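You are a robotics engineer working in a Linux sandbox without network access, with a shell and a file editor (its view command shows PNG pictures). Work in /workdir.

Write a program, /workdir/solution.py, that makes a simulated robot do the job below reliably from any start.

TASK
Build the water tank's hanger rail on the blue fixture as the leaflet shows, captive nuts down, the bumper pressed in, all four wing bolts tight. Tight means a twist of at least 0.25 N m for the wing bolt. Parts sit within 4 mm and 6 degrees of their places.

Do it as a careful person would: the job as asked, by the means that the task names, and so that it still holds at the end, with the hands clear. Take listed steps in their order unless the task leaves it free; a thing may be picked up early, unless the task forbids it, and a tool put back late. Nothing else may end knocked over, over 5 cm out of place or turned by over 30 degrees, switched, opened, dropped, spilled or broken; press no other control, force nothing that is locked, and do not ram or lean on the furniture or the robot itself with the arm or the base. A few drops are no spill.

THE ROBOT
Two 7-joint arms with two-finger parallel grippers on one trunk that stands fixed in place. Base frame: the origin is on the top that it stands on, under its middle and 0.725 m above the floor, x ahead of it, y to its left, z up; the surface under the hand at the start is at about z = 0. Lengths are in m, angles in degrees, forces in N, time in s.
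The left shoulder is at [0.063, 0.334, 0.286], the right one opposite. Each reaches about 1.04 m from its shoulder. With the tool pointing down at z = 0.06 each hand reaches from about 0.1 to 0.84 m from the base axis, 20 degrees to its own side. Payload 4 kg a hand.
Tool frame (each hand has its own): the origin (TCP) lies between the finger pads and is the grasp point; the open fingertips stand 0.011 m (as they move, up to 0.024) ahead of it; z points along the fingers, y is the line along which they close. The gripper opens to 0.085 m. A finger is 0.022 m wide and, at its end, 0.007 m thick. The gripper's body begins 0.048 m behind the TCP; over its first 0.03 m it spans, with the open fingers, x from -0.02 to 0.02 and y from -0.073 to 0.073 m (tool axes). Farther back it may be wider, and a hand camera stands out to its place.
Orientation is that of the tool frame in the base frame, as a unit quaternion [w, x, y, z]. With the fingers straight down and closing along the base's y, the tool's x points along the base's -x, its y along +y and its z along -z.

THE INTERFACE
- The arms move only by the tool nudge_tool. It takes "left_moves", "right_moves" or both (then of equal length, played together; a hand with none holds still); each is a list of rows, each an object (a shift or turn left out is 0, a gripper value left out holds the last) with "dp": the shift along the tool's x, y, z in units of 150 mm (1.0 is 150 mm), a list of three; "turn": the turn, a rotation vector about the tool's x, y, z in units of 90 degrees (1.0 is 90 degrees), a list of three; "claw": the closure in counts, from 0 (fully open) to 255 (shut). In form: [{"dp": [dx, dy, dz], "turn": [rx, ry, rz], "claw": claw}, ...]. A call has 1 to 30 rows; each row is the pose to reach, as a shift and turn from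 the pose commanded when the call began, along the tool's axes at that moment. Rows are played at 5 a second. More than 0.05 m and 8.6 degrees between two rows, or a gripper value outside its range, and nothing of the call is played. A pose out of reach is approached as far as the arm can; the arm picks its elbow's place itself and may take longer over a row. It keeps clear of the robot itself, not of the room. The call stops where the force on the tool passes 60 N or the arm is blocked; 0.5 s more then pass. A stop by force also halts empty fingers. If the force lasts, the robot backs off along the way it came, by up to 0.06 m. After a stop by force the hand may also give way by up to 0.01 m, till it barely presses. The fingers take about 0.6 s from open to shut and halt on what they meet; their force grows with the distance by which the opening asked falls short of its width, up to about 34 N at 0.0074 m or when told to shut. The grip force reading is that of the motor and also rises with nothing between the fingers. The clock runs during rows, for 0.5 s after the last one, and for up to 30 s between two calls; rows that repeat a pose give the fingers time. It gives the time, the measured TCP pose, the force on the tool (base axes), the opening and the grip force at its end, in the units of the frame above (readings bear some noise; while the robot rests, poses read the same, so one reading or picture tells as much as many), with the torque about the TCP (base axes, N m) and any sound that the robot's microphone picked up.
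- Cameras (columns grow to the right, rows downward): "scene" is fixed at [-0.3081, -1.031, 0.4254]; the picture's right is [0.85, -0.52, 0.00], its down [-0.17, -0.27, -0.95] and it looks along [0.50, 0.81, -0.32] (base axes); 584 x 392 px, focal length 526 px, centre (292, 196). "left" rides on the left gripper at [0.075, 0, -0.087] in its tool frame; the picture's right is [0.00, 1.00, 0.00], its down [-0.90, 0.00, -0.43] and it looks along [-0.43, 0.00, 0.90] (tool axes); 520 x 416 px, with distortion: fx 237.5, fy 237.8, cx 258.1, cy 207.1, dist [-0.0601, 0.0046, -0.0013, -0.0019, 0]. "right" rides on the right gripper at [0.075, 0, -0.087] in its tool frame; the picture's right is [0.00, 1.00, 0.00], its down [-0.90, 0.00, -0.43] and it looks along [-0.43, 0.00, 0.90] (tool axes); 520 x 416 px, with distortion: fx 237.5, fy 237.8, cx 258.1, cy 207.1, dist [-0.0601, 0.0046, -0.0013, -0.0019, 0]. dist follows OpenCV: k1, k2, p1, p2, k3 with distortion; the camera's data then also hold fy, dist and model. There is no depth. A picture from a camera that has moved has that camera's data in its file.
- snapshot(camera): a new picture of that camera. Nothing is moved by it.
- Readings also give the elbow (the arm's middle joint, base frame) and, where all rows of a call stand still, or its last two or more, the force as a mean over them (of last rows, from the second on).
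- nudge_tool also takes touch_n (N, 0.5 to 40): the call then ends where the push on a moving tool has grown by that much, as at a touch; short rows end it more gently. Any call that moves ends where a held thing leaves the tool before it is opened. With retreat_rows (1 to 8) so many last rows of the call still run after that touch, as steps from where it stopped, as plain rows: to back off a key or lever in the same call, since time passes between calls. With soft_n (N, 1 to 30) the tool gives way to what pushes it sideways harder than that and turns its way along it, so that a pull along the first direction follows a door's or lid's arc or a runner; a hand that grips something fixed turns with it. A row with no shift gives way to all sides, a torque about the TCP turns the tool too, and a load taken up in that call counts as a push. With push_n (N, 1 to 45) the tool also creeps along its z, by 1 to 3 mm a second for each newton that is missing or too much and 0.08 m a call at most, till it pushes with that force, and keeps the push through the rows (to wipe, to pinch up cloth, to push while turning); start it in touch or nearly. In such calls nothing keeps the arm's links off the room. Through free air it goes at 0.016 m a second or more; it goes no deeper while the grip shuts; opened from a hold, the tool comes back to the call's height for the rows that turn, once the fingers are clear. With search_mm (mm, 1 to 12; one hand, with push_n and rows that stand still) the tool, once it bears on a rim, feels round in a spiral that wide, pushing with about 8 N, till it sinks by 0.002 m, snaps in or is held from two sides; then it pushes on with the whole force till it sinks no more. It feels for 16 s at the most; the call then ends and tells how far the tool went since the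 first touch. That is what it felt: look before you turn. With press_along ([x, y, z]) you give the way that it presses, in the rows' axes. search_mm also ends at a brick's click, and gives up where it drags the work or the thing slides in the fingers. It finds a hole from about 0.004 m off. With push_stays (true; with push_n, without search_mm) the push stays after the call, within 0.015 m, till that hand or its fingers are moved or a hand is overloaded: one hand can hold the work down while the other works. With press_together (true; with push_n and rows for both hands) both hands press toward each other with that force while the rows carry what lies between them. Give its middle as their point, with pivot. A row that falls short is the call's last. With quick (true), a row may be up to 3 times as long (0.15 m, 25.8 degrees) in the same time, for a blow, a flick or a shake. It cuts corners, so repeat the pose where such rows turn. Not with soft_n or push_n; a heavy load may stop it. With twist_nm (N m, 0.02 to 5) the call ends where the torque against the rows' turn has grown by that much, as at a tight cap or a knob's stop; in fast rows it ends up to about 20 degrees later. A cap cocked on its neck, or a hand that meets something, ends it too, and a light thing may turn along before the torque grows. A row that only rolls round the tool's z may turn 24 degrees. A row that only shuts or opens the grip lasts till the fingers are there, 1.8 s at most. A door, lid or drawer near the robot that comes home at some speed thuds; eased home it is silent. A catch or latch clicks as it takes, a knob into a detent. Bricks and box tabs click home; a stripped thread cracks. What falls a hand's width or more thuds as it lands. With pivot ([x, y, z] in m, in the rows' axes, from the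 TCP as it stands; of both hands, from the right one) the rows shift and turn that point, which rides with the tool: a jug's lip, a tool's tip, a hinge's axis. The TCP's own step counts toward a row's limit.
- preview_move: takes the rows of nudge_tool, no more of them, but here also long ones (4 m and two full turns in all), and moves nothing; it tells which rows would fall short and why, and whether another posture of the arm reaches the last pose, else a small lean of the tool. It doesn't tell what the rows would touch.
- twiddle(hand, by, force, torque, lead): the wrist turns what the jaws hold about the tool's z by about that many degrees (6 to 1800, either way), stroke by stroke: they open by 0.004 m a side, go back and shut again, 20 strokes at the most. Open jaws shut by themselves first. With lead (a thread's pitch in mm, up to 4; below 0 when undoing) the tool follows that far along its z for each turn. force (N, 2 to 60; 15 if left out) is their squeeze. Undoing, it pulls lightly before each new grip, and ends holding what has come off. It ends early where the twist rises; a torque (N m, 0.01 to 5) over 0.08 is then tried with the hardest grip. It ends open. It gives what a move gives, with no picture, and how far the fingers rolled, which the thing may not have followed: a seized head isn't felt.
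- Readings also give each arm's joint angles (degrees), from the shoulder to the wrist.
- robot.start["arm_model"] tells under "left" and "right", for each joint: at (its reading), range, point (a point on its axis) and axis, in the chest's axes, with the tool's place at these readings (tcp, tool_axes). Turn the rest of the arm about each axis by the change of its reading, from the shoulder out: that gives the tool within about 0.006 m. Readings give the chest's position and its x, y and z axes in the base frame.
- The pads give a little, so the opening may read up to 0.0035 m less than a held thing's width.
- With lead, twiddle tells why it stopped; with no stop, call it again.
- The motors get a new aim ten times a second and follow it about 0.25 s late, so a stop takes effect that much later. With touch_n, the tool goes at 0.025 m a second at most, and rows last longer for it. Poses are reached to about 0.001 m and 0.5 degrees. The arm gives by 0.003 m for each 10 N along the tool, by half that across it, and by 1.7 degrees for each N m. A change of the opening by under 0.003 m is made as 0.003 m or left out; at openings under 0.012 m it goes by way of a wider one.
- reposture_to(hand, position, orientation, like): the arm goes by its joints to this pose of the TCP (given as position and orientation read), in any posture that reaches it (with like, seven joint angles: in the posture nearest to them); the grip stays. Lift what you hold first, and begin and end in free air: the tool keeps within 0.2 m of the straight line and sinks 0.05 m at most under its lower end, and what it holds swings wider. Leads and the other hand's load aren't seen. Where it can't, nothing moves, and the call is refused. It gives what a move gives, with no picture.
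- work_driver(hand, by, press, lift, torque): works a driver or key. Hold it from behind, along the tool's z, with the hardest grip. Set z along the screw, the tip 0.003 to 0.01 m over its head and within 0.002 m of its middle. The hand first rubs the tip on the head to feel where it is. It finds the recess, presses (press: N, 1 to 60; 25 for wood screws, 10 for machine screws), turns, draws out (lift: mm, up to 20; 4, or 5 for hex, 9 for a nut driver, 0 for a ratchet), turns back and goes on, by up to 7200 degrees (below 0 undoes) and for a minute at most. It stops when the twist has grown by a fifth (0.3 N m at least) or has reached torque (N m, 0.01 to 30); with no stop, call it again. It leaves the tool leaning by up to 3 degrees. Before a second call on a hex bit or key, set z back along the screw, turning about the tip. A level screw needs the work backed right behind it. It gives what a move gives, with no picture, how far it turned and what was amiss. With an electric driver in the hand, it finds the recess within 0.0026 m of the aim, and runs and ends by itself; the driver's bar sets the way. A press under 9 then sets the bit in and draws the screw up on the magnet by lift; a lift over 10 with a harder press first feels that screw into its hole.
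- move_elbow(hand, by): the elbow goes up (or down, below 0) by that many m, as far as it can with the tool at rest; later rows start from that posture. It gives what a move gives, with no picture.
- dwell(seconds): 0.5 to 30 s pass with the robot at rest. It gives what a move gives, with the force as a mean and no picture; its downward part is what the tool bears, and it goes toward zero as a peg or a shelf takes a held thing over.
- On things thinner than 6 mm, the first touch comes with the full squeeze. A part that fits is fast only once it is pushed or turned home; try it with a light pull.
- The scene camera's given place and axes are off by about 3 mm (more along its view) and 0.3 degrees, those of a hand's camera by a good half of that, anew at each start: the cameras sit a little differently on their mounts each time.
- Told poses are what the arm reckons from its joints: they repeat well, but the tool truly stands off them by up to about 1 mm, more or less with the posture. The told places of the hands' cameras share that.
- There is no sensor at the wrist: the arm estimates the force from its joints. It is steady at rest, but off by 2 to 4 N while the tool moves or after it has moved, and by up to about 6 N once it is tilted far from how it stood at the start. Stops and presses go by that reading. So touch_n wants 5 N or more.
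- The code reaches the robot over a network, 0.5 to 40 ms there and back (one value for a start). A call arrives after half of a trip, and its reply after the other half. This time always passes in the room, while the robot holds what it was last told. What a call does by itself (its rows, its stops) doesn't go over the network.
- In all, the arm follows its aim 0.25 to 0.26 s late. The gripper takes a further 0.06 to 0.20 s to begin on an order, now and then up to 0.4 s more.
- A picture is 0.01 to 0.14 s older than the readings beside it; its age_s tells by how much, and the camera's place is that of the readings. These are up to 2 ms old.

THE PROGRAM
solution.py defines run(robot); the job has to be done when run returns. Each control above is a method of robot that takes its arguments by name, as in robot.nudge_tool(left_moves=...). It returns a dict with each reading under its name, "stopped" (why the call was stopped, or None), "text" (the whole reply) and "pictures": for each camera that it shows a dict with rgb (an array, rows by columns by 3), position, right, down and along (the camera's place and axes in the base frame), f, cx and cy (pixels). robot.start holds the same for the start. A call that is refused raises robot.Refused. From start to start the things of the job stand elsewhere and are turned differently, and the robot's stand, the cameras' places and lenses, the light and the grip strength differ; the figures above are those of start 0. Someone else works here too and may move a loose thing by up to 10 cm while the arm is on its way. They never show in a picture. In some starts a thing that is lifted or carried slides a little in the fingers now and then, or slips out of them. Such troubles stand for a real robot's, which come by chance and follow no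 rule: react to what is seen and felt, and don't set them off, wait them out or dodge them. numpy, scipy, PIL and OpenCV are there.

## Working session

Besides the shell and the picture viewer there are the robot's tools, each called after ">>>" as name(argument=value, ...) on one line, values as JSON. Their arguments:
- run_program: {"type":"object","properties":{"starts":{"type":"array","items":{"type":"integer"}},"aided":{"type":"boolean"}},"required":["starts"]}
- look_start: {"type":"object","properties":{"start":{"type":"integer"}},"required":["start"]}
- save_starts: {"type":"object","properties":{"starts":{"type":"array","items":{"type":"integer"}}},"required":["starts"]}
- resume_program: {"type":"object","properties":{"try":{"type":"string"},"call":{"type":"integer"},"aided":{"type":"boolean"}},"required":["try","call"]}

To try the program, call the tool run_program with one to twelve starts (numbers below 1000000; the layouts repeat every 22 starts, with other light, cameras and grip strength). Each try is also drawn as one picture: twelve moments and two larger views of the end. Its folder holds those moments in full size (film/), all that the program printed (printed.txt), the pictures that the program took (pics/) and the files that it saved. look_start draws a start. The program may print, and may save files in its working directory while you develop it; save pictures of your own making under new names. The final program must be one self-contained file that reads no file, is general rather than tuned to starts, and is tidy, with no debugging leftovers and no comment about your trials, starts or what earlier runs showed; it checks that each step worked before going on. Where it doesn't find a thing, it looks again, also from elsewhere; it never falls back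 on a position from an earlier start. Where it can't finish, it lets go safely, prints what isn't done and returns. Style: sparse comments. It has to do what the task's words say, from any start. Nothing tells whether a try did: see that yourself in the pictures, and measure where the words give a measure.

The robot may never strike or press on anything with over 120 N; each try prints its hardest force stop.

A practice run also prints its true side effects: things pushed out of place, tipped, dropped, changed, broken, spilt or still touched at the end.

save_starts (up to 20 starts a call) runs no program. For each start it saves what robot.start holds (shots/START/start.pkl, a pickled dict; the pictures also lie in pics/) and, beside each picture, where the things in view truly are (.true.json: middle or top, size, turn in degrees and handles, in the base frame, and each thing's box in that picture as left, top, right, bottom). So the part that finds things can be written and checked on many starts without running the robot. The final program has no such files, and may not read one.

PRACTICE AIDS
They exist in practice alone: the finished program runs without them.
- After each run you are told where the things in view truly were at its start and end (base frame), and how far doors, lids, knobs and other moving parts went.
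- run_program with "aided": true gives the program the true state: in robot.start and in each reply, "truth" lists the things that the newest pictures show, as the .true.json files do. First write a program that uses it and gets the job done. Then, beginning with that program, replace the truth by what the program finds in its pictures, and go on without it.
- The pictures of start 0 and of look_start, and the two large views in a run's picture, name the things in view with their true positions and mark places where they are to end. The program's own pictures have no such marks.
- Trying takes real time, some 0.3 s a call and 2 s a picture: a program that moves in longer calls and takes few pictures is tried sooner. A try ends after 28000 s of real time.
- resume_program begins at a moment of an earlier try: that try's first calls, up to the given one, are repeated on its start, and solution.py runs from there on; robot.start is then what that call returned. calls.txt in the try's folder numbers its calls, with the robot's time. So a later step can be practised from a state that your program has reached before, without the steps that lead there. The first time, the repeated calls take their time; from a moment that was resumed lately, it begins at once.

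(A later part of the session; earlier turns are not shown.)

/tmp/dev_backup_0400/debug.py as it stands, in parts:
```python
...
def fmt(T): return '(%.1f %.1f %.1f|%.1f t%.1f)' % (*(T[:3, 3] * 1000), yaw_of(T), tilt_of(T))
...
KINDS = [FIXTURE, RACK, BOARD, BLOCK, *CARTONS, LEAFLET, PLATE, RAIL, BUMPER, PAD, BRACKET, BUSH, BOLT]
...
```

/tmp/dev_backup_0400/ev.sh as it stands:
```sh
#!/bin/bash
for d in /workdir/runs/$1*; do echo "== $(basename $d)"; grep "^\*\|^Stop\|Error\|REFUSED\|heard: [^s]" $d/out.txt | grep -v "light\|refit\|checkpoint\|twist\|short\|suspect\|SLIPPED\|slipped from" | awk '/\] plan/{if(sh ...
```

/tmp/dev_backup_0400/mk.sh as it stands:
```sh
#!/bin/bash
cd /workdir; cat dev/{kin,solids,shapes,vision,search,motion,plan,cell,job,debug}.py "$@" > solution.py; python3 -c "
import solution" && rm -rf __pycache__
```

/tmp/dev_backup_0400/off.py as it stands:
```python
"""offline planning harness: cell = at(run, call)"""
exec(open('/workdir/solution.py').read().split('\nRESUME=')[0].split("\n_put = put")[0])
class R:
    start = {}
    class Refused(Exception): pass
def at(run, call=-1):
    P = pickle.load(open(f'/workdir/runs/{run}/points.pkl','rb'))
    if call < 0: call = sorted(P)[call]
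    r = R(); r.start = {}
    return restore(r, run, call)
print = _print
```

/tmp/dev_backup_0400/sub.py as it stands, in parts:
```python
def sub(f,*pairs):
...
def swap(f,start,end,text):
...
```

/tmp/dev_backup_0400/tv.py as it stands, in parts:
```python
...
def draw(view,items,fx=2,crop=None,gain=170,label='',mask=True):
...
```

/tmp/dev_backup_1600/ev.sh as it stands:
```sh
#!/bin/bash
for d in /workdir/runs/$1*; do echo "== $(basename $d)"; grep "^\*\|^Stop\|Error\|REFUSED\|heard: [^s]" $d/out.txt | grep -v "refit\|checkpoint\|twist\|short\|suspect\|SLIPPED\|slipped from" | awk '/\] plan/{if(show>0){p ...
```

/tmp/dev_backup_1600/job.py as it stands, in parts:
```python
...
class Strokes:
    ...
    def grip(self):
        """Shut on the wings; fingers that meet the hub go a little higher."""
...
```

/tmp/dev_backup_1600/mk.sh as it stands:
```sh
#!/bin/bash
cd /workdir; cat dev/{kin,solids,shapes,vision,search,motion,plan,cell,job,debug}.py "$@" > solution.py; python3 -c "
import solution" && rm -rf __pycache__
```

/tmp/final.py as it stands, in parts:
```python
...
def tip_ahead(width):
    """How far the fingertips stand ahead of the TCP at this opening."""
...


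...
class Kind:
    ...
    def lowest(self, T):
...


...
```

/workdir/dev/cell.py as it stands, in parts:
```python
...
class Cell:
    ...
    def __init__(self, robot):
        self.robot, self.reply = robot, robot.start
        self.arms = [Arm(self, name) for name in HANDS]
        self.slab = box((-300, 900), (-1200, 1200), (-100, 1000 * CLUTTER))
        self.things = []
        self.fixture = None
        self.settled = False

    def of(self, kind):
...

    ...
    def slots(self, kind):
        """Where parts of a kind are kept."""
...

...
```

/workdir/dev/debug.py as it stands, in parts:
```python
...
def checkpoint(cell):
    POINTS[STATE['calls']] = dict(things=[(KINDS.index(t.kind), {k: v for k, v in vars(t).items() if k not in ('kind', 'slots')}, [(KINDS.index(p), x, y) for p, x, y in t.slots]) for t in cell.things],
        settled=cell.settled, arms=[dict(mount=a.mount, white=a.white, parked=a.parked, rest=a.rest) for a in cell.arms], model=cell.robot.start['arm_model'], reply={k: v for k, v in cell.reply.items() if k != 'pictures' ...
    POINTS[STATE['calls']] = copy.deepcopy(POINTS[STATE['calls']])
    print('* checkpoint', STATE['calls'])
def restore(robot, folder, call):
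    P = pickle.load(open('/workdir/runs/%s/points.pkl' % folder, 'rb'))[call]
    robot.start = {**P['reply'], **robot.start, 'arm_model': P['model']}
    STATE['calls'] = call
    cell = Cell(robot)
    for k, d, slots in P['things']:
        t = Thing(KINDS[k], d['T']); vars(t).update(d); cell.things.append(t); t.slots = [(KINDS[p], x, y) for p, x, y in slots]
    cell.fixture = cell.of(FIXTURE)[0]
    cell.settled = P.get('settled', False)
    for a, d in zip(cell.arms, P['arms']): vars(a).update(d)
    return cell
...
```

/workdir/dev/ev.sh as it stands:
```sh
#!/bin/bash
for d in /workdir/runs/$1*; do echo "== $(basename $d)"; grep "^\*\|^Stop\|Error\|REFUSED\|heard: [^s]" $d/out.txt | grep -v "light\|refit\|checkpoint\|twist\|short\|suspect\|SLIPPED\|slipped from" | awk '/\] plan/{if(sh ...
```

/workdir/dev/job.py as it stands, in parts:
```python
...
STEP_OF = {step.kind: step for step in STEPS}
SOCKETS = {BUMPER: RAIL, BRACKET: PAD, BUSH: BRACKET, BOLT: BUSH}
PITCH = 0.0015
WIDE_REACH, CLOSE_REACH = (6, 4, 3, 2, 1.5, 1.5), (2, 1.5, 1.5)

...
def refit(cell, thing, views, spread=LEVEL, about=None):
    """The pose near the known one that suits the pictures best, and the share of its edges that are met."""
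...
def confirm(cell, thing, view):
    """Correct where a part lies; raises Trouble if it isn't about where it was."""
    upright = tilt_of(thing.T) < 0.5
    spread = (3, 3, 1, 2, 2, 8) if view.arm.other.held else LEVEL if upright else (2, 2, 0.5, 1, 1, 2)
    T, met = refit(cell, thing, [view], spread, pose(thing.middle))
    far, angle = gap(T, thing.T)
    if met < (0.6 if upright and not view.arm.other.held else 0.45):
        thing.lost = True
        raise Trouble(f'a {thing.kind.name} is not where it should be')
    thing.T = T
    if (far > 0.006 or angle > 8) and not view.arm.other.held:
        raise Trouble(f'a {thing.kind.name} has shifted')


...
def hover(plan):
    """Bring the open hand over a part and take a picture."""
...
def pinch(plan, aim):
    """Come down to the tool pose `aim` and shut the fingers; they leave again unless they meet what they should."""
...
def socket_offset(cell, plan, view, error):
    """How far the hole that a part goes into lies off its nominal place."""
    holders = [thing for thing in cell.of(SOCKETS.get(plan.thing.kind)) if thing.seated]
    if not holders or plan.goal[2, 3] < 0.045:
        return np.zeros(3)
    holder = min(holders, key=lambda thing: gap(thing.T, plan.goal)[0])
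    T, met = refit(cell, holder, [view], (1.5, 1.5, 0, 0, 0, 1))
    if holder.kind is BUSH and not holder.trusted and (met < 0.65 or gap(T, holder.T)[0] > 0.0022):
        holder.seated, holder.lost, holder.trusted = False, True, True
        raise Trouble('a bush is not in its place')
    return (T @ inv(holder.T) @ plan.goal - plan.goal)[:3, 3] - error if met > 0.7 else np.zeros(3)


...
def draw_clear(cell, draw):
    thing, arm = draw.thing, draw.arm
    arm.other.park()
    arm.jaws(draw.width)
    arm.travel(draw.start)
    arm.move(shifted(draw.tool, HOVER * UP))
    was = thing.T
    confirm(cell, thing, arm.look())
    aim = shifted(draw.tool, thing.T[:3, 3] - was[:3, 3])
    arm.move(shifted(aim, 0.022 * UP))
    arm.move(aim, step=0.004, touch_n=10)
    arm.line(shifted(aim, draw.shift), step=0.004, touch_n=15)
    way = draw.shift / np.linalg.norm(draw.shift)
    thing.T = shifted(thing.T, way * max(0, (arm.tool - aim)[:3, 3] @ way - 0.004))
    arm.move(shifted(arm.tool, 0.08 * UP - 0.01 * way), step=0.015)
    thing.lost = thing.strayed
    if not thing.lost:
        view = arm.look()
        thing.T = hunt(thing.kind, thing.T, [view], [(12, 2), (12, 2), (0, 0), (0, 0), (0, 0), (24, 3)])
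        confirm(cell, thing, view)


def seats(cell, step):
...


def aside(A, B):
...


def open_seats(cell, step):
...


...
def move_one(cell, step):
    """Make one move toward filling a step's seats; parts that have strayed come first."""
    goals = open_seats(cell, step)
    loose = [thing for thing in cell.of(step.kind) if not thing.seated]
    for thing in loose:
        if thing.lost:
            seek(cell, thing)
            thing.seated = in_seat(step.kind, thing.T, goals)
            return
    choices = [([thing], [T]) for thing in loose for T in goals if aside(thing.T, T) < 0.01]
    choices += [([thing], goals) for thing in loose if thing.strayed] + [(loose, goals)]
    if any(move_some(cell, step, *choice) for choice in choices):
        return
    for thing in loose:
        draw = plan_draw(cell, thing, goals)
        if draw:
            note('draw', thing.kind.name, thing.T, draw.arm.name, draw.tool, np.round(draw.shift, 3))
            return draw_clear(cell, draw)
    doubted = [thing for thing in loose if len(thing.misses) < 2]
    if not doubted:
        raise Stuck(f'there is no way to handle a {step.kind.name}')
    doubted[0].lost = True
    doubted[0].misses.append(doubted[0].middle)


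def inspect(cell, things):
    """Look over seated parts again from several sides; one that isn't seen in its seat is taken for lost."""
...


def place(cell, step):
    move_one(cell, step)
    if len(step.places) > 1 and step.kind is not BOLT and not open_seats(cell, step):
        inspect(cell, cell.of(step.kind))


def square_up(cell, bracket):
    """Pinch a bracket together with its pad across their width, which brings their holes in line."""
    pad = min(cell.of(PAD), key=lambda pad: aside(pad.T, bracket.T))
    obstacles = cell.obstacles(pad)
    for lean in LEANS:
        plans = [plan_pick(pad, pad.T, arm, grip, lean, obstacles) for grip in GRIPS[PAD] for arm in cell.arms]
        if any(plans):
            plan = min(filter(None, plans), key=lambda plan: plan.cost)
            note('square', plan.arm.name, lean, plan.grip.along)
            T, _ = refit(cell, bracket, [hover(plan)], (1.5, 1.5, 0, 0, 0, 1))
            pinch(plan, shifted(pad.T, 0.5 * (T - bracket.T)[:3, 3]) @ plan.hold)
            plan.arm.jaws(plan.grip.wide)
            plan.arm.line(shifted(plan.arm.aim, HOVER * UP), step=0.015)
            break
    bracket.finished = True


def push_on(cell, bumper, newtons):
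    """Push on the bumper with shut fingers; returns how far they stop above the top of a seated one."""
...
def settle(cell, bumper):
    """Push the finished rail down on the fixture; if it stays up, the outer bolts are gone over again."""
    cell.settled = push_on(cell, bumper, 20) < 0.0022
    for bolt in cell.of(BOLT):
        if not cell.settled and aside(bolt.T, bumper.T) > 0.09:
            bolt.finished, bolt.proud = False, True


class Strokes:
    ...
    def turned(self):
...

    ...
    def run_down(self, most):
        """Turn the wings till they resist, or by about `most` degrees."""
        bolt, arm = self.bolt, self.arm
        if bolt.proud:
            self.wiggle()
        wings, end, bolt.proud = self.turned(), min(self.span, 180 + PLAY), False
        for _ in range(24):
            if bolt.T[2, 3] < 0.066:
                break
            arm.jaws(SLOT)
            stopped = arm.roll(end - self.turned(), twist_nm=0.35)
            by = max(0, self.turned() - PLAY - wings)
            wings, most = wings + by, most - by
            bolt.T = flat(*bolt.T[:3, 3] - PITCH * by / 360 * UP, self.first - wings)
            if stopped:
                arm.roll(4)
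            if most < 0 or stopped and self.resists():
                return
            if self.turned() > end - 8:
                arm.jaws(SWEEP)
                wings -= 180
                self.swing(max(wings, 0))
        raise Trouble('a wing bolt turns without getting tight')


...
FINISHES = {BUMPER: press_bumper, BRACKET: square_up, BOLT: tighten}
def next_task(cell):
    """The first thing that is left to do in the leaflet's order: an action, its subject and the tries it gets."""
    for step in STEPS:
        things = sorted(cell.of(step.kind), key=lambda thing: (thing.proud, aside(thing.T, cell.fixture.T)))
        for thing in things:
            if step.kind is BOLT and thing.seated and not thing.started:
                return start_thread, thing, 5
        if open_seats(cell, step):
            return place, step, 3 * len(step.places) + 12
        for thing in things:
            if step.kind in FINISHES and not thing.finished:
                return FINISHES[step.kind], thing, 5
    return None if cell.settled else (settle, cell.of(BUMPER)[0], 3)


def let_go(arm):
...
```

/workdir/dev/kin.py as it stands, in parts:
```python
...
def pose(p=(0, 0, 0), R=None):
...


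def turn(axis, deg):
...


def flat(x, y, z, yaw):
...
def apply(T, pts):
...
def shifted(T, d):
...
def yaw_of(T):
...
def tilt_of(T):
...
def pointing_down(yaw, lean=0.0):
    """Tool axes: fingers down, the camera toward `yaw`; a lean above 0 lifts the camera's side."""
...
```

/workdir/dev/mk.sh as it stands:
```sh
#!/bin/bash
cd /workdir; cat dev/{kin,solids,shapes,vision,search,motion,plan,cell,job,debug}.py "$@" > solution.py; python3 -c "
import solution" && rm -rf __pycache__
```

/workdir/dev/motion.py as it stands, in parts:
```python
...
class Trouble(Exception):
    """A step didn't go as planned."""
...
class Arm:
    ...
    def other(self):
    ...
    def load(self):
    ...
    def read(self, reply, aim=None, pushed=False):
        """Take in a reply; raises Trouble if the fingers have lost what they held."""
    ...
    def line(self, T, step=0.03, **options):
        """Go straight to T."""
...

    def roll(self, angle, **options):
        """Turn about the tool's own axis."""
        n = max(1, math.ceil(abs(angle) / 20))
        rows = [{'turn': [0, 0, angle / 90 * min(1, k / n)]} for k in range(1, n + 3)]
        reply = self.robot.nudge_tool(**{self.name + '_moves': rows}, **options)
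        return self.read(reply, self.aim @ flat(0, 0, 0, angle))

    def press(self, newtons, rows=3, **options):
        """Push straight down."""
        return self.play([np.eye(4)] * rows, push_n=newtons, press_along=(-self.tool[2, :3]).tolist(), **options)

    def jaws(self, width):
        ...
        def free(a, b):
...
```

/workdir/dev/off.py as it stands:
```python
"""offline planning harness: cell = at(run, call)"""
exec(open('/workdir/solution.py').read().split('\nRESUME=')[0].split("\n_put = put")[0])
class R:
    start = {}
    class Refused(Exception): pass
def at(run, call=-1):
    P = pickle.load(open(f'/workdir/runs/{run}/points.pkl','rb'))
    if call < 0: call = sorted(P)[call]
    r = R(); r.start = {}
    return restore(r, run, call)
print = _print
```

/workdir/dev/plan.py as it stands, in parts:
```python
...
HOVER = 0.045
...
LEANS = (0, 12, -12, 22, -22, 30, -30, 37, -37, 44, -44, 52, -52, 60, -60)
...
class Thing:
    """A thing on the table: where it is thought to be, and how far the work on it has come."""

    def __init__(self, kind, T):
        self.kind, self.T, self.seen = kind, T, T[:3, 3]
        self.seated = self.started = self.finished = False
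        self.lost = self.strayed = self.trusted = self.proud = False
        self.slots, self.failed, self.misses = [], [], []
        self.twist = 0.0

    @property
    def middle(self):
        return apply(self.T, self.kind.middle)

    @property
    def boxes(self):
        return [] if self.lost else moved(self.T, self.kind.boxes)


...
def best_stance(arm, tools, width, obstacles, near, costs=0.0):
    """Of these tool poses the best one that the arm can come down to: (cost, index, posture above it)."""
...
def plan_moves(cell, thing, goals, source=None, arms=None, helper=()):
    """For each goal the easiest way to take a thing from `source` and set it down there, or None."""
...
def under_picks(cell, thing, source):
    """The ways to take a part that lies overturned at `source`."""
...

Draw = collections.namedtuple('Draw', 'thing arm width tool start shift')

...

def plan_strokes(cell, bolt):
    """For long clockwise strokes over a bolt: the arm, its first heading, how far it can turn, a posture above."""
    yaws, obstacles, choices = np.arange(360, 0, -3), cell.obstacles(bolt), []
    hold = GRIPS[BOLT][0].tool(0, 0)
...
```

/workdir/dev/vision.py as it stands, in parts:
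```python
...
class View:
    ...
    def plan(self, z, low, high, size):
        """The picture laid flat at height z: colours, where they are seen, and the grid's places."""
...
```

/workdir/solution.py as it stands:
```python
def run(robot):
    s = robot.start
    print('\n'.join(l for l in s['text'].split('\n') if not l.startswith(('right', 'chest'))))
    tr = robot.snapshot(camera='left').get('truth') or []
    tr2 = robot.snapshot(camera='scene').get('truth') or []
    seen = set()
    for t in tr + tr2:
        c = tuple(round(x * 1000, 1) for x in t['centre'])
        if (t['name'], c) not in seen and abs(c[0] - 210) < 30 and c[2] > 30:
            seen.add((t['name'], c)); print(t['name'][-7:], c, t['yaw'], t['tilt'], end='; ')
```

```bash
cd /workdir; python3 dev/pm.py 056_start206 205 282 390; ls runs/056_start206/pics | wc -l; dev/mk.sh; cat > /tmp/c1.py <<'E'
exec(open('/workdir/dev/off.py').read())
P=pickle.load(open('/workdir/runs/044_start118/points.pkl','rb')); print(sorted(P))
c=at('044_start118',sorted(P)[0])
for t in c.things: print(t.kind.name, fmt(t.T))
E
python3 /tmp/c1.py
```

```text
16
108
[47, 66, 86, 104, 107, 108, 139, 157, 177, 197, 229, 246, 273, 283, 293, 311, 328, 346, 376, 395, 413, 430, 459, 545, 630, 714]
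fixture (210.3 -184.7 0.0|90.1 t0.0)
carton (569.4 -608.7 0.0|95.6 t0.0)
carton (565.2 225.6 0.0|88.2 t0.0)
leaflet (450.6 -246.0 0.0|-91.6 t0.0)
rack (205.8 177.1 0.0|90.3 t0.0)
board (121.2 -530.9 0.0|68.1 t0.0)
rail (334.8 -219.8 15.0|100.0 t0.0)
pad (337.1 45.8 0.0|79.3 t0.0)
pad (433.5 73.3 0.0|97.5 t0.0)
bracket (379.7 -502.3 0.0|86.4 t0.0)
bracket (261.8 -539.4 0.0|82.8 t0.0)
bumper (374.5 -631.2 16.0|0.0 t0.0)
block (374.5 -631.2 0.0|0.0 t0.0)
plate (246.0 132.4 25.0|90.3 t0.0)
plate (166.0 131.9 25.0|90.3 t0.0)
plate (245.5 222.4 25.0|90.3 t0.0)
plate (165.5 221.9 25.0|90.3 t0.0)
bush (62.3 -594.5 30.0|68.1 t0.0)
bush (82.4 -544.4 30.0|68.1 t0.0)
bush (102.6 -494.3 30.0|68.1 t0.0)
bush (122.7 -444.2 30.0|68.1 t0.0)
wing bolt (119.8 -617.6 41.0|68.1 t0.0)
wing bolt (139.9 -567.5 41.0|68.1 t0.0)
wing bolt (160.1 -517.4 41.0|68.1 t0.0)
wing bolt (180.2 -467.3 41.0|68.1 t0.0)
```

View /tmp/a.png

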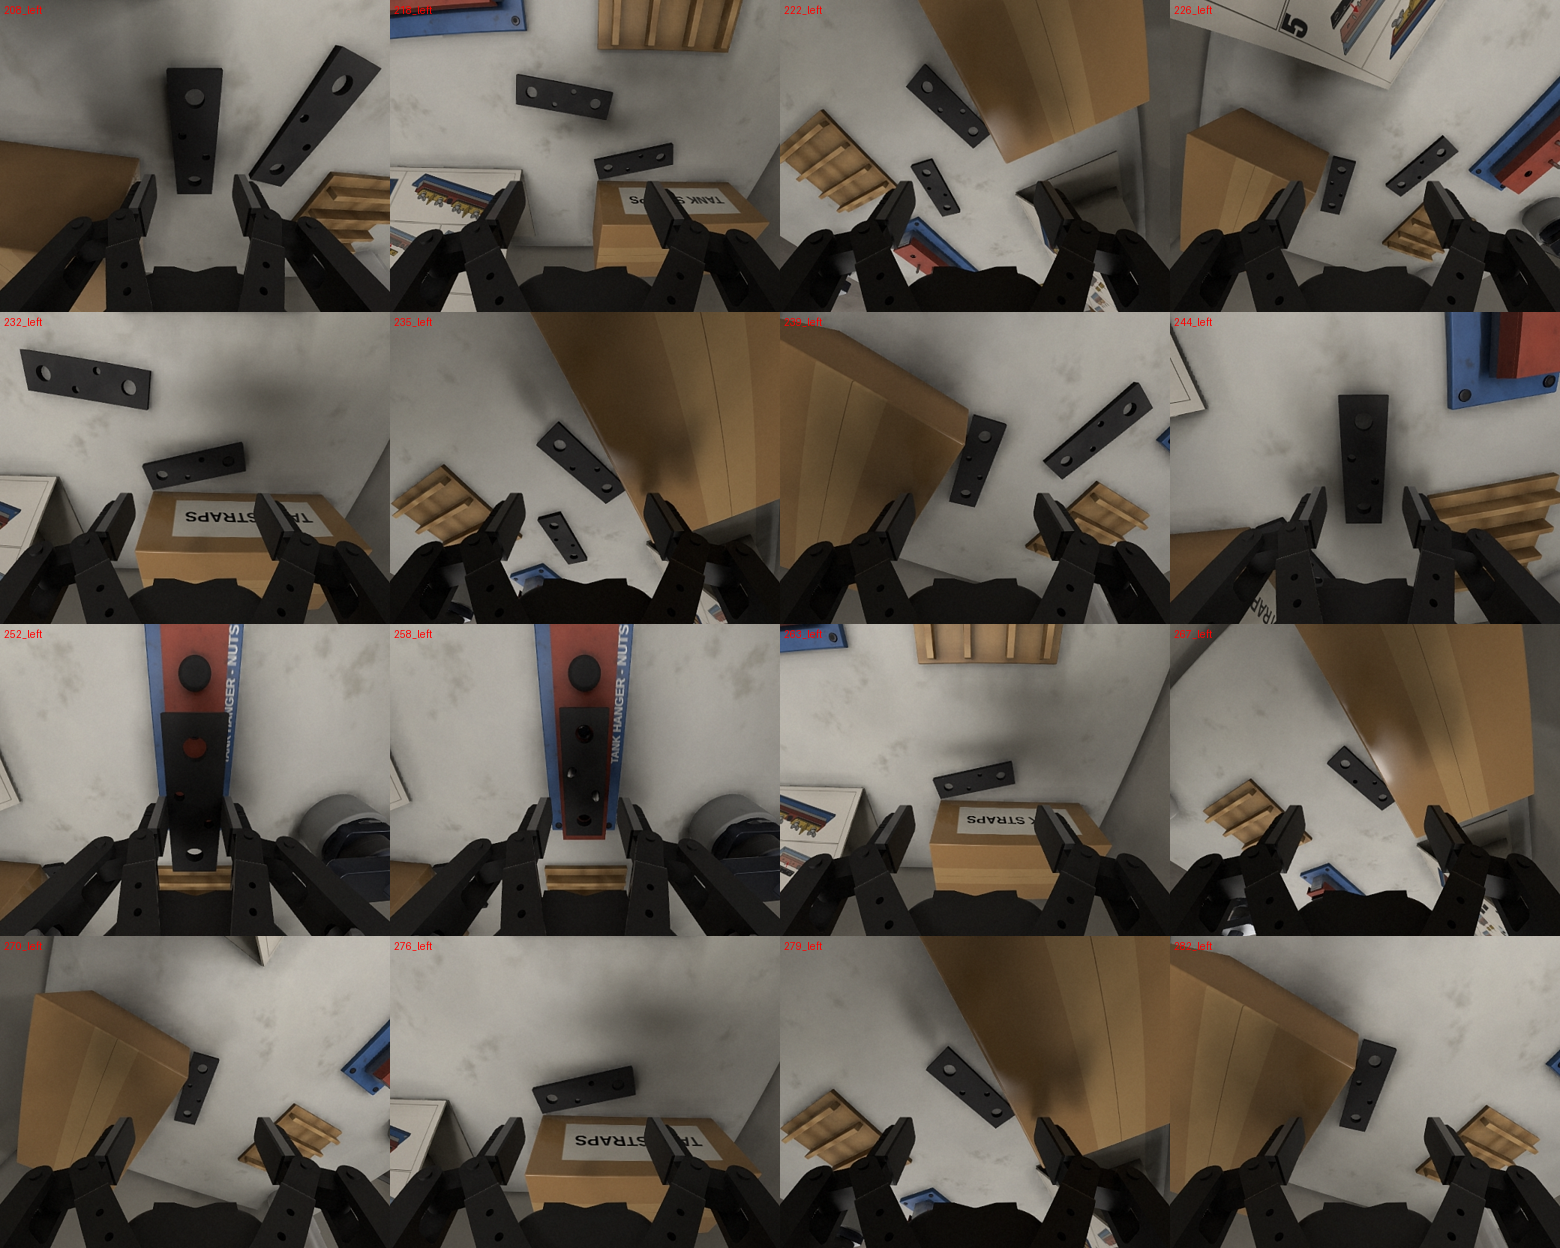

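```bash
cd /workdir; mkdir -p /tmp/v1src && cp dev/{kin,solids,shapes,vision,search,motion,plan,cell,job}.py /tmp/v1src/; cat > /tmp/e1.py <<'E'
exec(open('/workdir/dev/sub.py').read())
swap('plan.py', "Draw = collections.namedtuple(", "def plan_strokes(", '''Draw = collections.namedtuple('Draw', 'thing arm width tool start shift on_top')


def tips_behind(thing, way):
    """Openings and tool poses that put the fingertips behind a part that is to go this way."""
    points = apply(thing.T, thing.kind.edges[:, 0]) - thing.middle
    height = thing.T[2, 3] + thing.kind.face[2] / 1000 if tilt_of(thing.T) < 5 else 1.6 * thing.middle[2]
    widths = (0.06, 0.03) if np.ptp(points @ np.cross(UP, way)) > 0.1 else (0.014, 0)
    for width, lean, side in itertools.product(widths, (0, 12, 22, 30, 37), (0, 180)):
        R = pointing_down(math.degrees(math.atan2(way[1], way[0])) + side, lean if side else -lean)
        slant = math.radians(lean)
        tip = R @ (0, 0, tip_ahead(width)) + 0.011 * (way * math.cos(slant) - UP * math.sin(slant))
        back = 0.0025 + 0.55 * height * math.tan(slant) - (points @ way).min()
        yield width, pose(thing.middle * (1, 1, 0) - back * way + 0.45 * height * UP - tip, R)


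def tips_on_top(thing):
    """The opening and tool poses that put the shut fingertips just over the middle of a flat part."""
    if thing.kind in (PAD, RAIL) and not 5 < tilt_of(thing.T) < 175:
        for lean, yaw in itertools.product(LEANS[:5], range(0, 360, 30)):
            R = pointing_down(yaw_of(thing.T) + yaw, lean)
            tip = R @ (-0.011 * np.sign(round(R[2, 0], 3)), 0, tip_ahead(0))
            yield 0, pose(thing.middle + (thing.kind.half[2] + 0.003) * UP - tip, R)


def slides(cell, thing, goals):
    """Free straight ways over the table, as (length, direction), to where a part can be gripped."""
    small = bool(cell.slots(thing.kind))
    settled = thing.T if small or tilt_of(thing.T) > 170 else flat(*thing.middle[:2], thing.kind.rest, yaw_of(thing.T))
    headings = (90, 270, 0, 180) + (45, 135, 225, 315) * small
    for far, heading in itertools.product((0.03, 0.05, 0.08, 0.12), headings):
        way = turn('z', yaw_of(thing.T) + heading)[:, 0]
        there = shifted(settled, far * way)
        passed = [Thing(thing.kind, shifted(thing.T, by * way)) for by in np.arange(far + 0.01, 0.02, -0.02)]
        if (cell.free(passed[0], thing) and all(cell.free(step, thing, -0.001) for step in passed)
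                and (any(plan_moves(cell, thing, goals, there)) or any(under_picks(cell, thing, there)))):
            yield far, way


def plan_draw(cell, thing, goals):
    """Slide a part to where it can be gripped: by a push from behind or, with no room for that, pressed from above."""
    if thing.kind.lowest(thing.T) > 0.004:
        return None
    obstacles = cell.obstacles(thing)
    for on_top, ways in zip((False, True), itertools.tee(slides(cell, thing, goals))):
        for far, way in ways:
            shift = (far + 0.005) * way
            tips = tips_on_top(thing) if on_top else tips_behind(thing, way)
            for (width, tool), arm in itertools.product(tips, cell.arms):
                stance = best_stance(arm, [tool], width, obstacles, arm.joints)
                if stance and best_stance(arm, [shifted(tool, shift)], width, obstacles, stance[2]):
                    return Draw(thing, arm, width, tool, stance[2], shift, on_top)
    return None


''')
sub('job.py',
("""    arm.line(shifted(aim, draw.shift), step=0.004, touch_n=15)
""", """    if draw.on_top:
        arm.line(shifted(aim, -0.006 * UP), step=0.002, touch_n=6)
        arm.line(shifted(arm.aim, draw.shift), step=0.004, push_n=8, press_along=arm.down)
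    else:
        arm.line(shifted(aim, draw.shift), step=0.004, touch_n=15)
"""),
("""    if holder.kind is BUSH and not holder.trusted and (met < 0.65 or gap(T, holder.T)[0] > 0.0022):
""", """    if holder.kind is BUSH and not holder.trusted and (met < 0.45 or met > 0.75 and gap(T, holder.T)[0] > 0.0025):
"""),
("""        thing.lost = True
        raise Trouble(f'a {kind.name} does not lie right')
""", """        thing.lost = True
        if kind is BUSH:
            cell.reviewed.discard(BRACKET)
        raise Trouble(f'a {kind.name} does not lie right')
"""),
("""    goals = open_seats(cell, step)
    loose = [thing""", """    cell.reviewed.discard(step.kind)
    goals = open_seats(cell, step)
    loose = [thing"""),
("""def place(cell, step):
    move_one(cell, step)
    if len(step.places) > 1 and step.kind is not BOLT and not open_seats(cell, step):
        inspect(cell, cell.of(step.kind))
""", """def covered(cell, thing):
    \"\"\"Whether a part of a later step is seated on this one.\"\"\"
    return any(other.seated and other.T[2, 3] > thing.T[2, 3] + 0.002
               and aside(other.T, thing.T) < max(thing.kind.half.max(), other.kind.half.max()) for other in cell.things)


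def review(cell, step):
    \"\"\"See that all parts of a step are still seated before the next ones go on top.\"\"\"
    things = [thing for thing in cell.of(step.kind) if not covered(cell, thing)]
    if things:
        inspect(cell, things)
    cell.reviewed.add(step.kind)
"""),
("""            T, _ = refit(cell, bracket, [hover(plan)], (1.5, 1.5, 0, 0, 0, 1))
            pinch(plan, shifted(pad.T, 0.5 * (T - bracket.T)[:3, 3]) @ plan.hold)
            plan.arm.jaws(plan.grip.wide)
            plan.arm.line(shifted(plan.arm.aim, HOVER * UP), step=0.015)
            break
""", """            T, met = refit(cell, bracket, [hover(plan)], (1.5, 1.5, 0, 0, 0, 1))
            if met > 0.55:
                pinch(plan, shifted(pad.T, 0.5 * (T - bracket.T)[:3, 3]) @ plan.hold)
                plan.arm.jaws(plan.grip.wide)
                plan.arm.line(shifted(plan.arm.aim, HOVER * UP), step=0.015)
            break
"""),
("""            return place, step, 3 * len(step.places) + 12
""", """            return move_one, step, 3 * len(step.places) + 12
"""),
("""                return FINISHES[step.kind], thing, 5
""", """                return FINISHES[step.kind], thing, 5
        if step.kind in (PLATE, PAD, BRACKET, BUSH) and step.kind not in cell.reviewed:
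            return review, step, 12
"""),
("""    cell.settled = push_on(cell, bumper, 20) < 0.0022
""", """    proud = push_on(cell, bumper, 20)
    cell.settled = -0.003 < proud < 0.0015
    if proud <= -0.003:
        inspect(cell, [bumper])
"""),
("""        if not cell.settled and aside(bolt.T, bumper.T) > 0.09:
""", """        if proud >= 0.0015 and aside(bolt.T, bumper.T) > 0.09:
"""),
("""            stopped = arm.roll(end - self.turned(), twist_nm=0.35)
""", """            stopped = arm.roll(end - self.turned(), 7 if bolt.T[2, 3] < NEARLY_DOWN else 20, twist_nm=0.35)
"""),
("PITCH = 0.0015\n", "PITCH, NEARLY_DOWN = 0.0015, 0.07\n"),
)
sub('motion.py',
("""    def roll(self, angle, **options):
        \"\"\"Turn about the tool's own axis.\"\"\"
        n = max(1, math.ceil(abs(angle) / 20))
""", """    def roll(self, angle, step=20, **options):
        \"\"\"Turn about the tool's own axis.\"\"\"
        n = min(28, max(1, math.ceil(abs(angle) / step)))
"""),
("""press_along=(-self.tool[2, :3]).tolist(), **options)""", """press_along=self.down, **options)"""),
("""    @property
    def joints(self):""", """    @property
    def down(self):
        return (-self.tool[2, :3]).tolist()

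    @property
    def joints(self):"""),
)
sub('cell.py', ("        self.settled = False\n", "        self.reviewed, self.settled = set(), False\n"))
sub('debug.py', ("settled=cell.settled, ", "settled=cell.settled, reviewed=[KINDS.index(k) for k in cell.reviewed], "),
 ("    cell.settled = P.get('settled', False)\n", "    cell.settled = P.get('settled', False); cell.reviewed = {KINDS[k] for k in P.get('reviewed', [])}\n"))
E
python3 /tmp/e1.py; python3 dev/fin.py /tmp/f.py; dev/mk.sh; grep -h "refit bracket" -A1 runs/05[24]*/out.txt | head -0; for d in runs/05[24]*; do grep -A12 "square" $d/out.txt | grep "refit bracket" | sed 's/.*met/met/' | cut -c1-9; done | sort | tr '\n' ' '; cat > /tmp/c1.py <<'E'
exec(open('/workdir/dev/off.py').read())
import time
c=at('044_start118',197)
for t in c.of(PAD): print(t.kind.name, fmt(t.T), t.seated)
p=[t for t in c.of(PAD) if not t.seated][-1]
p.T=flat(0.444,0.159,0,-76)
for t in c.of(PAD):
    if t is not p and not t.seated: t.T=seats(c,STEP_OF[PAD])[0]; t.seated=True
t0=time.time()
d=plan_draw(c,p,open_seats(c,STEP_OF[PAD])); print(d and (d.arm.name,d.width,fmt(d.tool),d.shift,d.on_top), time.time()-t0)
E
python3 /tmp/c1.py
```

```text
undefined set()
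2211 lines
met 0.79  met 0.82  met 0.84  met 0.85  met 0.85  met 0.87  met 0.89  met 0.90  met 0.90  met 0.90  met 0.91  met 0.91  met 0.93  met 0.94  met 0.94  met 0.94  met 0.95  met 0.96  pad (337.1 45.8 0.0|79.3 t0.0) False
pad (210.2 -94.7 49.0|90.1 t0.0) True
('left', 0, '(444.0 159.0 35.6|-16.0 t180.0)', array([-0.03396035, -0.00846727,  0.        ]), True) 2.142146110534668
```

```bash
cd /workdir; nproc; for d in runs/05[56]*; do echo $d $(stat -c %y $d/calls.txt | cut -c12-19) $(wc -l < $d/calls.txt); done; tail -3 solution.py
```

```text
2
runs/055_start200 00:00:00 841
runs/055_start201 00:00:00 868
runs/055_start202 00:00:00 1011
runs/055_start203 00:00:00 977
runs/055_start204 00:00:00 894
runs/055_start205 00:00:00 894
runs/056_start206 00:00:00 252
runs/056_start207 00:00:00 878
runs/056_start208 00:00:00 871
runs/056_start209 00:00:00 923
runs/056_start210 00:00:00 853
runs/056_start211 00:00:00 1121
runs/056_start212 00:00:00 971
runs/056_start213 00:00:00 959
        _print(([o for o in OUT if o.startswith('Stopped')] + OUT[-1:])[0][-160:])
        open('out.txt', 'w').write('\n'.join(OUT) + '\n')
        pickle.dump(LOG, open('log.pkl', 'wb')); pickle.dump(POINTS, open('points.pkl', 'wb')); pickle.dump(TRUTHS, open('truths.pkl', 'wb'))
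```

>>> run_program(starts=[206], aided=true)

```text
start 206: the program ran to its end; ended at 1619 s after 851 calls; force stops 0; side effects: none; picture: runs/059_start206/film.png
truly, at the start (base frame, m): welded anchor plate middle [0.165, 0.221, 0.021], turned -90.0 degrees; welded anchor plate middle [0.166, 0.131, 0.021], turned -90.0 degrees; welded anchor plate middle [0.245, 0.221, 0.021], turned -90.0 degrees; welded anchor plate middle [0.246, 0.131, 0.021], turned -90.0 degrees; channel rail middle [0.335, -0.22, 0.009], turned -80.0 degrees; rubber pad middle [0.336, 0.046, 0.004], turned -101.0 degrees; strap bracket middle [0.262, -0.54, 0.017], turned -97.0 degrees; rubber pad middle [0.432, 0.073, 0.004], turned -83.0 degrees; strap bracket middle [0.379, -0.503, 0.017], turned -94.0 degrees; flanged bush middle [0.123, -0.445, 0.03], turned -112.0 degrees; flanged bush middle [0.103, -0.495, 0.03], turned -112.0 degrees; flanged bush middle [0.083, -0.545, 0.03], turned -112.0 degrees; flanged bush middle [0.063, -0.595, 0.03], turned -112.0 degrees; wing bolt middle [0.181, -0.468, 0.036], turned -112.0 degrees; wing bolt middle [0.161, -0.518, 0.036], turned -112.0 degrees; wing bolt middle [0.14, -0.568, 0.036], turned -112.0 degrees
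truly, at the end (base frame, m): channel rail middle [0.21, -0.185, 0.04], turned -90.0 degrees; rubber pad middle [0.209, -0.275, 0.053], turned -90.0 degrees; strap bracket middle [0.209, -0.275, 0.074], turned -90.0 degrees; rubber pad middle [0.21, -0.095, 0.053], turned -90.0 degrees; strap bracket middle [0.21, -0.095, 0.074], turned -90.0 degrees; flanged bush middle [0.21, -0.32, 0.06], turned -66.0 degrees; flanged bush middle [0.21, -0.23, 0.06], turned -42.0 degrees; flanged bush middle [0.21, -0.139, 0.06], turned -14.0 degrees; flanged bush middle [0.21, -0.05, 0.06], turned -105.0 degrees; wing bolt middle [0.209, -0.32, 0.064], turned -167.0 degrees; wing bolt middle [0.21, -0.23, 0.064], turned 0.0 degrees; wing bolt middle [0.21, -0.14, 0.064], turned -38.0 degrees; wing bolt middle [0.211, -0.05, 0.064], turned 142.0 degrees; rubber bumper middle [0.21, -0.185, 0.054], turned 62.0 degrees; parts board middle [0.121, -0.531, 0.015], turned -112.0 degrees; carton of tank straps middle [0.565, 0.225, 0.05], turned -92.0 degrees
The hanger rail is built; its wing bolts took 0.57, 0.73, 0.67, 0.69 N m.
```

```bash
cd /workdir; dev/ev.sh 059; grep -n "twist" runs/059_start206/out.txt | grep "STOP\|\] twist" | cut -c1-170 | tail -24; grep -n -A14 "\] draw" runs/059_start206/out.txt | cut -c1-200
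```

```text
== 059_start206
[c209 p39] searched 0.0000
[c226 p43] plan bracket right lean -22 grip 4 from (264.6 -536.6 0.0|83.2 t0.0) to (210.5 -274.2 57.0|90.2 t0.0)
[c260 p49] square left 0 0.0250
[c271 p50] square left 0 0.0250
[c294 p54] plan bush right lean -30 grip 24 from (121.9 -444.5 30.0|68.5 t0.0) to (210.6 -319.2 61.0|90.2 t0.0)
[c402 p74] wings (211.3 -319.0 79.6|50.3 t0.8) 0.6868 6
[c414 p74] plan wing bolt right lean -12 grip 4 from (159.7 -517.5 41.0|68.5 t0.0) to (210.3 -229.2 78.0|-149.8 t0.0)
[c452 p82] wings (210.9 -229.6 79.3|-146.6 t0.4) 0.6076 6
[c464 p82] plan wing bolt right lean -12 grip 4 from (139.9 -567.7 41.0|68.5 t0.0) to (209.9 -139.2 78.0|165.2 t0.0)
[c492 p87] wings (211.1 -139.5 76.9|164.1 t0.1) 0.7445 6
[c504 p87] plan wing bolt right lean 0 grip 4 from (120.1 -617.9 41.0|68.5 t0.0) to (209.6 -49.2 78.0|-14.8 t0.0)
[c533 p92] wings (209.6 -48.8 77.7|-15.3 t0.6) 0.7532 6
[c554 p94] wings (210.9 -139.3 75.1|-140.4 t0.2) 0.7794 6
[c625 p96] wings (211.0 -228.8 78.1|-82.9 t0.3) 0.6274 6
[c698 p98] wings (210.8 -318.6 79.1|-88.7 t0.3) 0.6063 6
[c777 p100] wings (209.9 -48.7 77.7|-139.2 t0.2) 0.6882 6
[c845 p100] proud -0.0004
662:  c614 t1166 nudge l {'twist_nm': 0.35} p[210.5, -139.2, 110.7] f[1.0, -1.0, -2.0] m[0.12, 0.06, 0.39] w18.0 g15 STOP stopped in row 15 (left hand): the torque grew b
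664:* [c615 p94] twist 0.7300 0.0184 (210.6 -139.1 110.7|-66.9 t179.9) (210.1 -140.0 68.9|-40.9 t0.0)
734:  c685 t1305 nudge l {'twist_nm': 0.35} p[209.6, -229.6, 111.0] f[0.0, -0.0, -0.0] m[0.13, 0.07, 0.46] w14.5 g12 STOP stopped in row 17 (left hand): the torque grew b
736:* [c686 p96] twist 0.6700 0.0151 (209.7 -229.6 111.0|-25.3 t179.8) (210.3 -229.5 68.9|1.0 t0.0)
805:  c755 t1444 nudge l {'twist_nm': 0.35} p[209.7, -318.9, 111.6] f[-0.0, -1.0, -2.0] m[0.05, 0.08, 0.34] w13.9 g0 STOP stopped in row 21 (left hand): the torque grew b
807:* [c756 p98] twist 0.1300 0.0139 (209.6 -319.0 111.6|-53.5 t179.7) (210.8 -318.1 69.4|-26.5 t0.0)
814:  c763 t1460 nudge l {'twist_nm': 0.35} p[212.7, -319.0, 111.1] f[1.0, -1.0, -2.0] m[-0.16, -0.09, 0.25] w12.1 g9 STOP stopped in row 12 (left hand): the torque grew 
816:* [c764 p98] twist 0.1600 0.0148 (212.9 -319.1 110.8|5.8 t179.7) (210.8 -318.1 68.9|33.2 t0.0)
818:* [c765 p98] twist -0.0600 0.0163 (213.0 -319.4 111.6|1.1 t179.7) (210.8 -318.1 68.9|33.2 t0.0)
820:* [c766 p98] twist 0.3300 0.0124 (212.7 -319.3 111.0|-3.3 t179.5) (210.8 -318.1 68.9|33.2 t0.0)
822:* [c767 p98] twist 0.6900 0.0128 (212.9 -319.4 111.0|-8.0 t179.7) (210.8 -318.1 68.9|33.2 t0.0)
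884:  c829 t1579 nudge l {'twist_nm': 0.35} p[210.4, -48.7, 111.5] f[-1.0, 0.0, -1.0] m[0.1, -0.24, -0.03] w14.5 g0 STOP stopped in row 14 (left hand): the torque grew by
886:* [c830 p100] twist 0.1000 0.0145 (209.8 -48.2 111.3|-54.3 t179.2) (209.3 -50.0 69.7|-27.4 t0.0)
893:  c837 t1596 nudge l {'twist_nm': 0.35} p[210.4, -48.4, 110.1] f[0.0, -1.0, 1.0] m[0.16, -0.16, 0.4] w15.6 g15 STOP stopped in row 16 (left hand): the torque grew by 
895:* [c838 p100] twist 0.5700 0.0168 (210.1 -48.1 110.0|-66.1 t179.7) (209.3 -50.0 68.9|-39.8 t0.0)
```

```bash
cd /workdir; python3 - <<'E'
import pickle
P=pickle.load(open('runs/059_start206/points.pkl','rb'))
for c in sorted(P)[:14]: print(c, [(round(d['T'][1,3],3), d['seated']) for k,d,s in P[c]['things'] if k==10], [d['finished'] for k,d,s in P[c]['things'] if k==9])
E
cat > dev/x2.py <<'E'
RESUME=('059_start206',None)
_restore = restore
def restore(robot, folder, call):
    P = pickle.load(open('/workdir/runs/%s/points.pkl' % folder, 'rb'))
    call = next(c for c in sorted(P) if any(d['seated'] for k, d, s in P[c]['things'] if k == 10))
    cell = _restore(robot, folder, call)
    a, b = cell.of(PAD)
    a.T, a.seated = max(seats(cell, STEP_OF[PAD]), key=lambda T: T[1, 3]), True
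    b.T, b.seated, b.lost = flat(0.444, 0.159, 0, -76), False, True
    for arm in cell.arms: arm.parked = False
    return cell
_next = next_task
def next_task(cell):
    task = _next(cell)
    return None if task[1] is STEP_OF[BRACKET] else task
E
dev/mk.sh dev/x2.py
```

```text
47 [(np.float64(0.047), False), (np.float64(0.074), False)] [False]
66 [(np.float64(0.047), False), (np.float64(0.074), False)] [False]
86 [(np.float64(0.047), False), (np.float64(0.074), False)] [False]
104 [(np.float64(0.047), False), (np.float64(0.074), False)] [False]
124 [(np.float64(0.047), False), (np.float64(0.074), False)] [False]
135 [(np.float64(0.047), False), (np.float64(0.074), False)] [False]
153 [(np.float64(0.047), False), (np.float64(0.074), False)] [False]
173 [(np.float64(0.047), False), (np.float64(0.074), False)] [True]
193 [(np.float64(0.047), False), (np.float64(-0.094), True)] [True]
212 [(np.float64(-0.274), True), (np.float64(-0.094), True)] [True]
226 [(np.float64(-0.274), True), (np.float64(-0.094), True)] [True]
243 [(np.float64(-0.274), True), (np.float64(-0.094), True)] [True]
260 [(np.float64(-0.274), True), (np.float64(-0.094), True)] [True]
271 [(np.float64(-0.274), True), (np.float64(-0.094), True)] [True]
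```

>>> resume_program(try="056_start206", call=252, aided=true)

```text
start 206: the program ran to its end; ended at 1132 s after 154 calls; force stops 0; side effects: none; picture: runs/060_start206/film.png
truly, at the start (base frame, m): welded anchor plate middle [0.165, 0.221, 0.021], turned -90.0 degrees; welded anchor plate middle [0.166, 0.131, 0.021], turned -90.0 degrees; welded anchor plate middle [0.245, 0.221, 0.021], turned -90.0 degrees; welded anchor plate middle [0.246, 0.131, 0.021], turned -90.0 degrees; channel rail middle [0.335, -0.22, 0.009], turned -80.0 degrees; rubber pad middle [0.336, 0.046, 0.004], turned -101.0 degrees; strap bracket middle [0.262, -0.54, 0.017], turned -97.0 degrees; rubber pad middle [0.432, 0.073, 0.004], turned -83.0 degrees; strap bracket middle [0.379, -0.503, 0.017], turned -94.0 degrees; flanged bush middle [0.123, -0.445, 0.03], turned -112.0 degrees; flanged bush middle [0.103, -0.495, 0.03], turned -112.0 degrees; flanged bush middle [0.083, -0.545, 0.03], turned -112.0 degrees; flanged bush middle [0.063, -0.595, 0.03], turned -112.0 degrees; wing bolt middle [0.181, -0.468, 0.036], turned -112.0 degrees; wing bolt middle [0.161, -0.518, 0.036], turned -112.0 degrees; wing bolt middle [0.14, -0.568, 0.036], turned -112.0 degrees
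truly, at the end (base frame, m): welded anchor plate middle [0.209, -0.319, 0.037], turned 90.0 degrees; welded anchor plate middle [0.21, -0.23, 0.037], turned -90.0 degrees; channel rail middle [0.21, -0.186, 0.04], turned -90.0 degrees; rubber pad middle [0.21, -0.096, 0.053], turned -90.0 degrees; strap bracket middle [0.262, -0.54, 0.017], turned -97.0 degrees; rubber pad middle [0.211, -0.274, 0.053], turned -90.0 degrees; strap bracket middle [0.379, -0.503, 0.017], turned -94.0 degrees; flanged bush middle [0.123, -0.445, 0.03], turned -112.0 degrees; flanged bush middle [0.103, -0.495, 0.03], turned -112.0 degrees; flanged bush middle [0.083, -0.545, 0.03], turned -112.0 degrees; flanged bush middle [0.063, -0.595, 0.03], turned -112.0 degrees; wing bolt middle [0.181, -0.468, 0.036], turned -112.0 degrees; wing bolt middle [0.161, -0.518, 0.036], turned -112.0 degrees; wing bolt middle [0.14, -0.568, 0.036], turned -112.0 degrees; wing bolt middle [0.12, -0.618, 0.036], turned -112.0 degrees; rubber bumper middle [0.21, -0.186, 0.054], turned 63.0 degrees
['2 x bracket not in place', '4 x bush not in place', '4 x wing bolt not in place', '4 x wing bolt not tight', '1 x rail not down on the fixture']
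```

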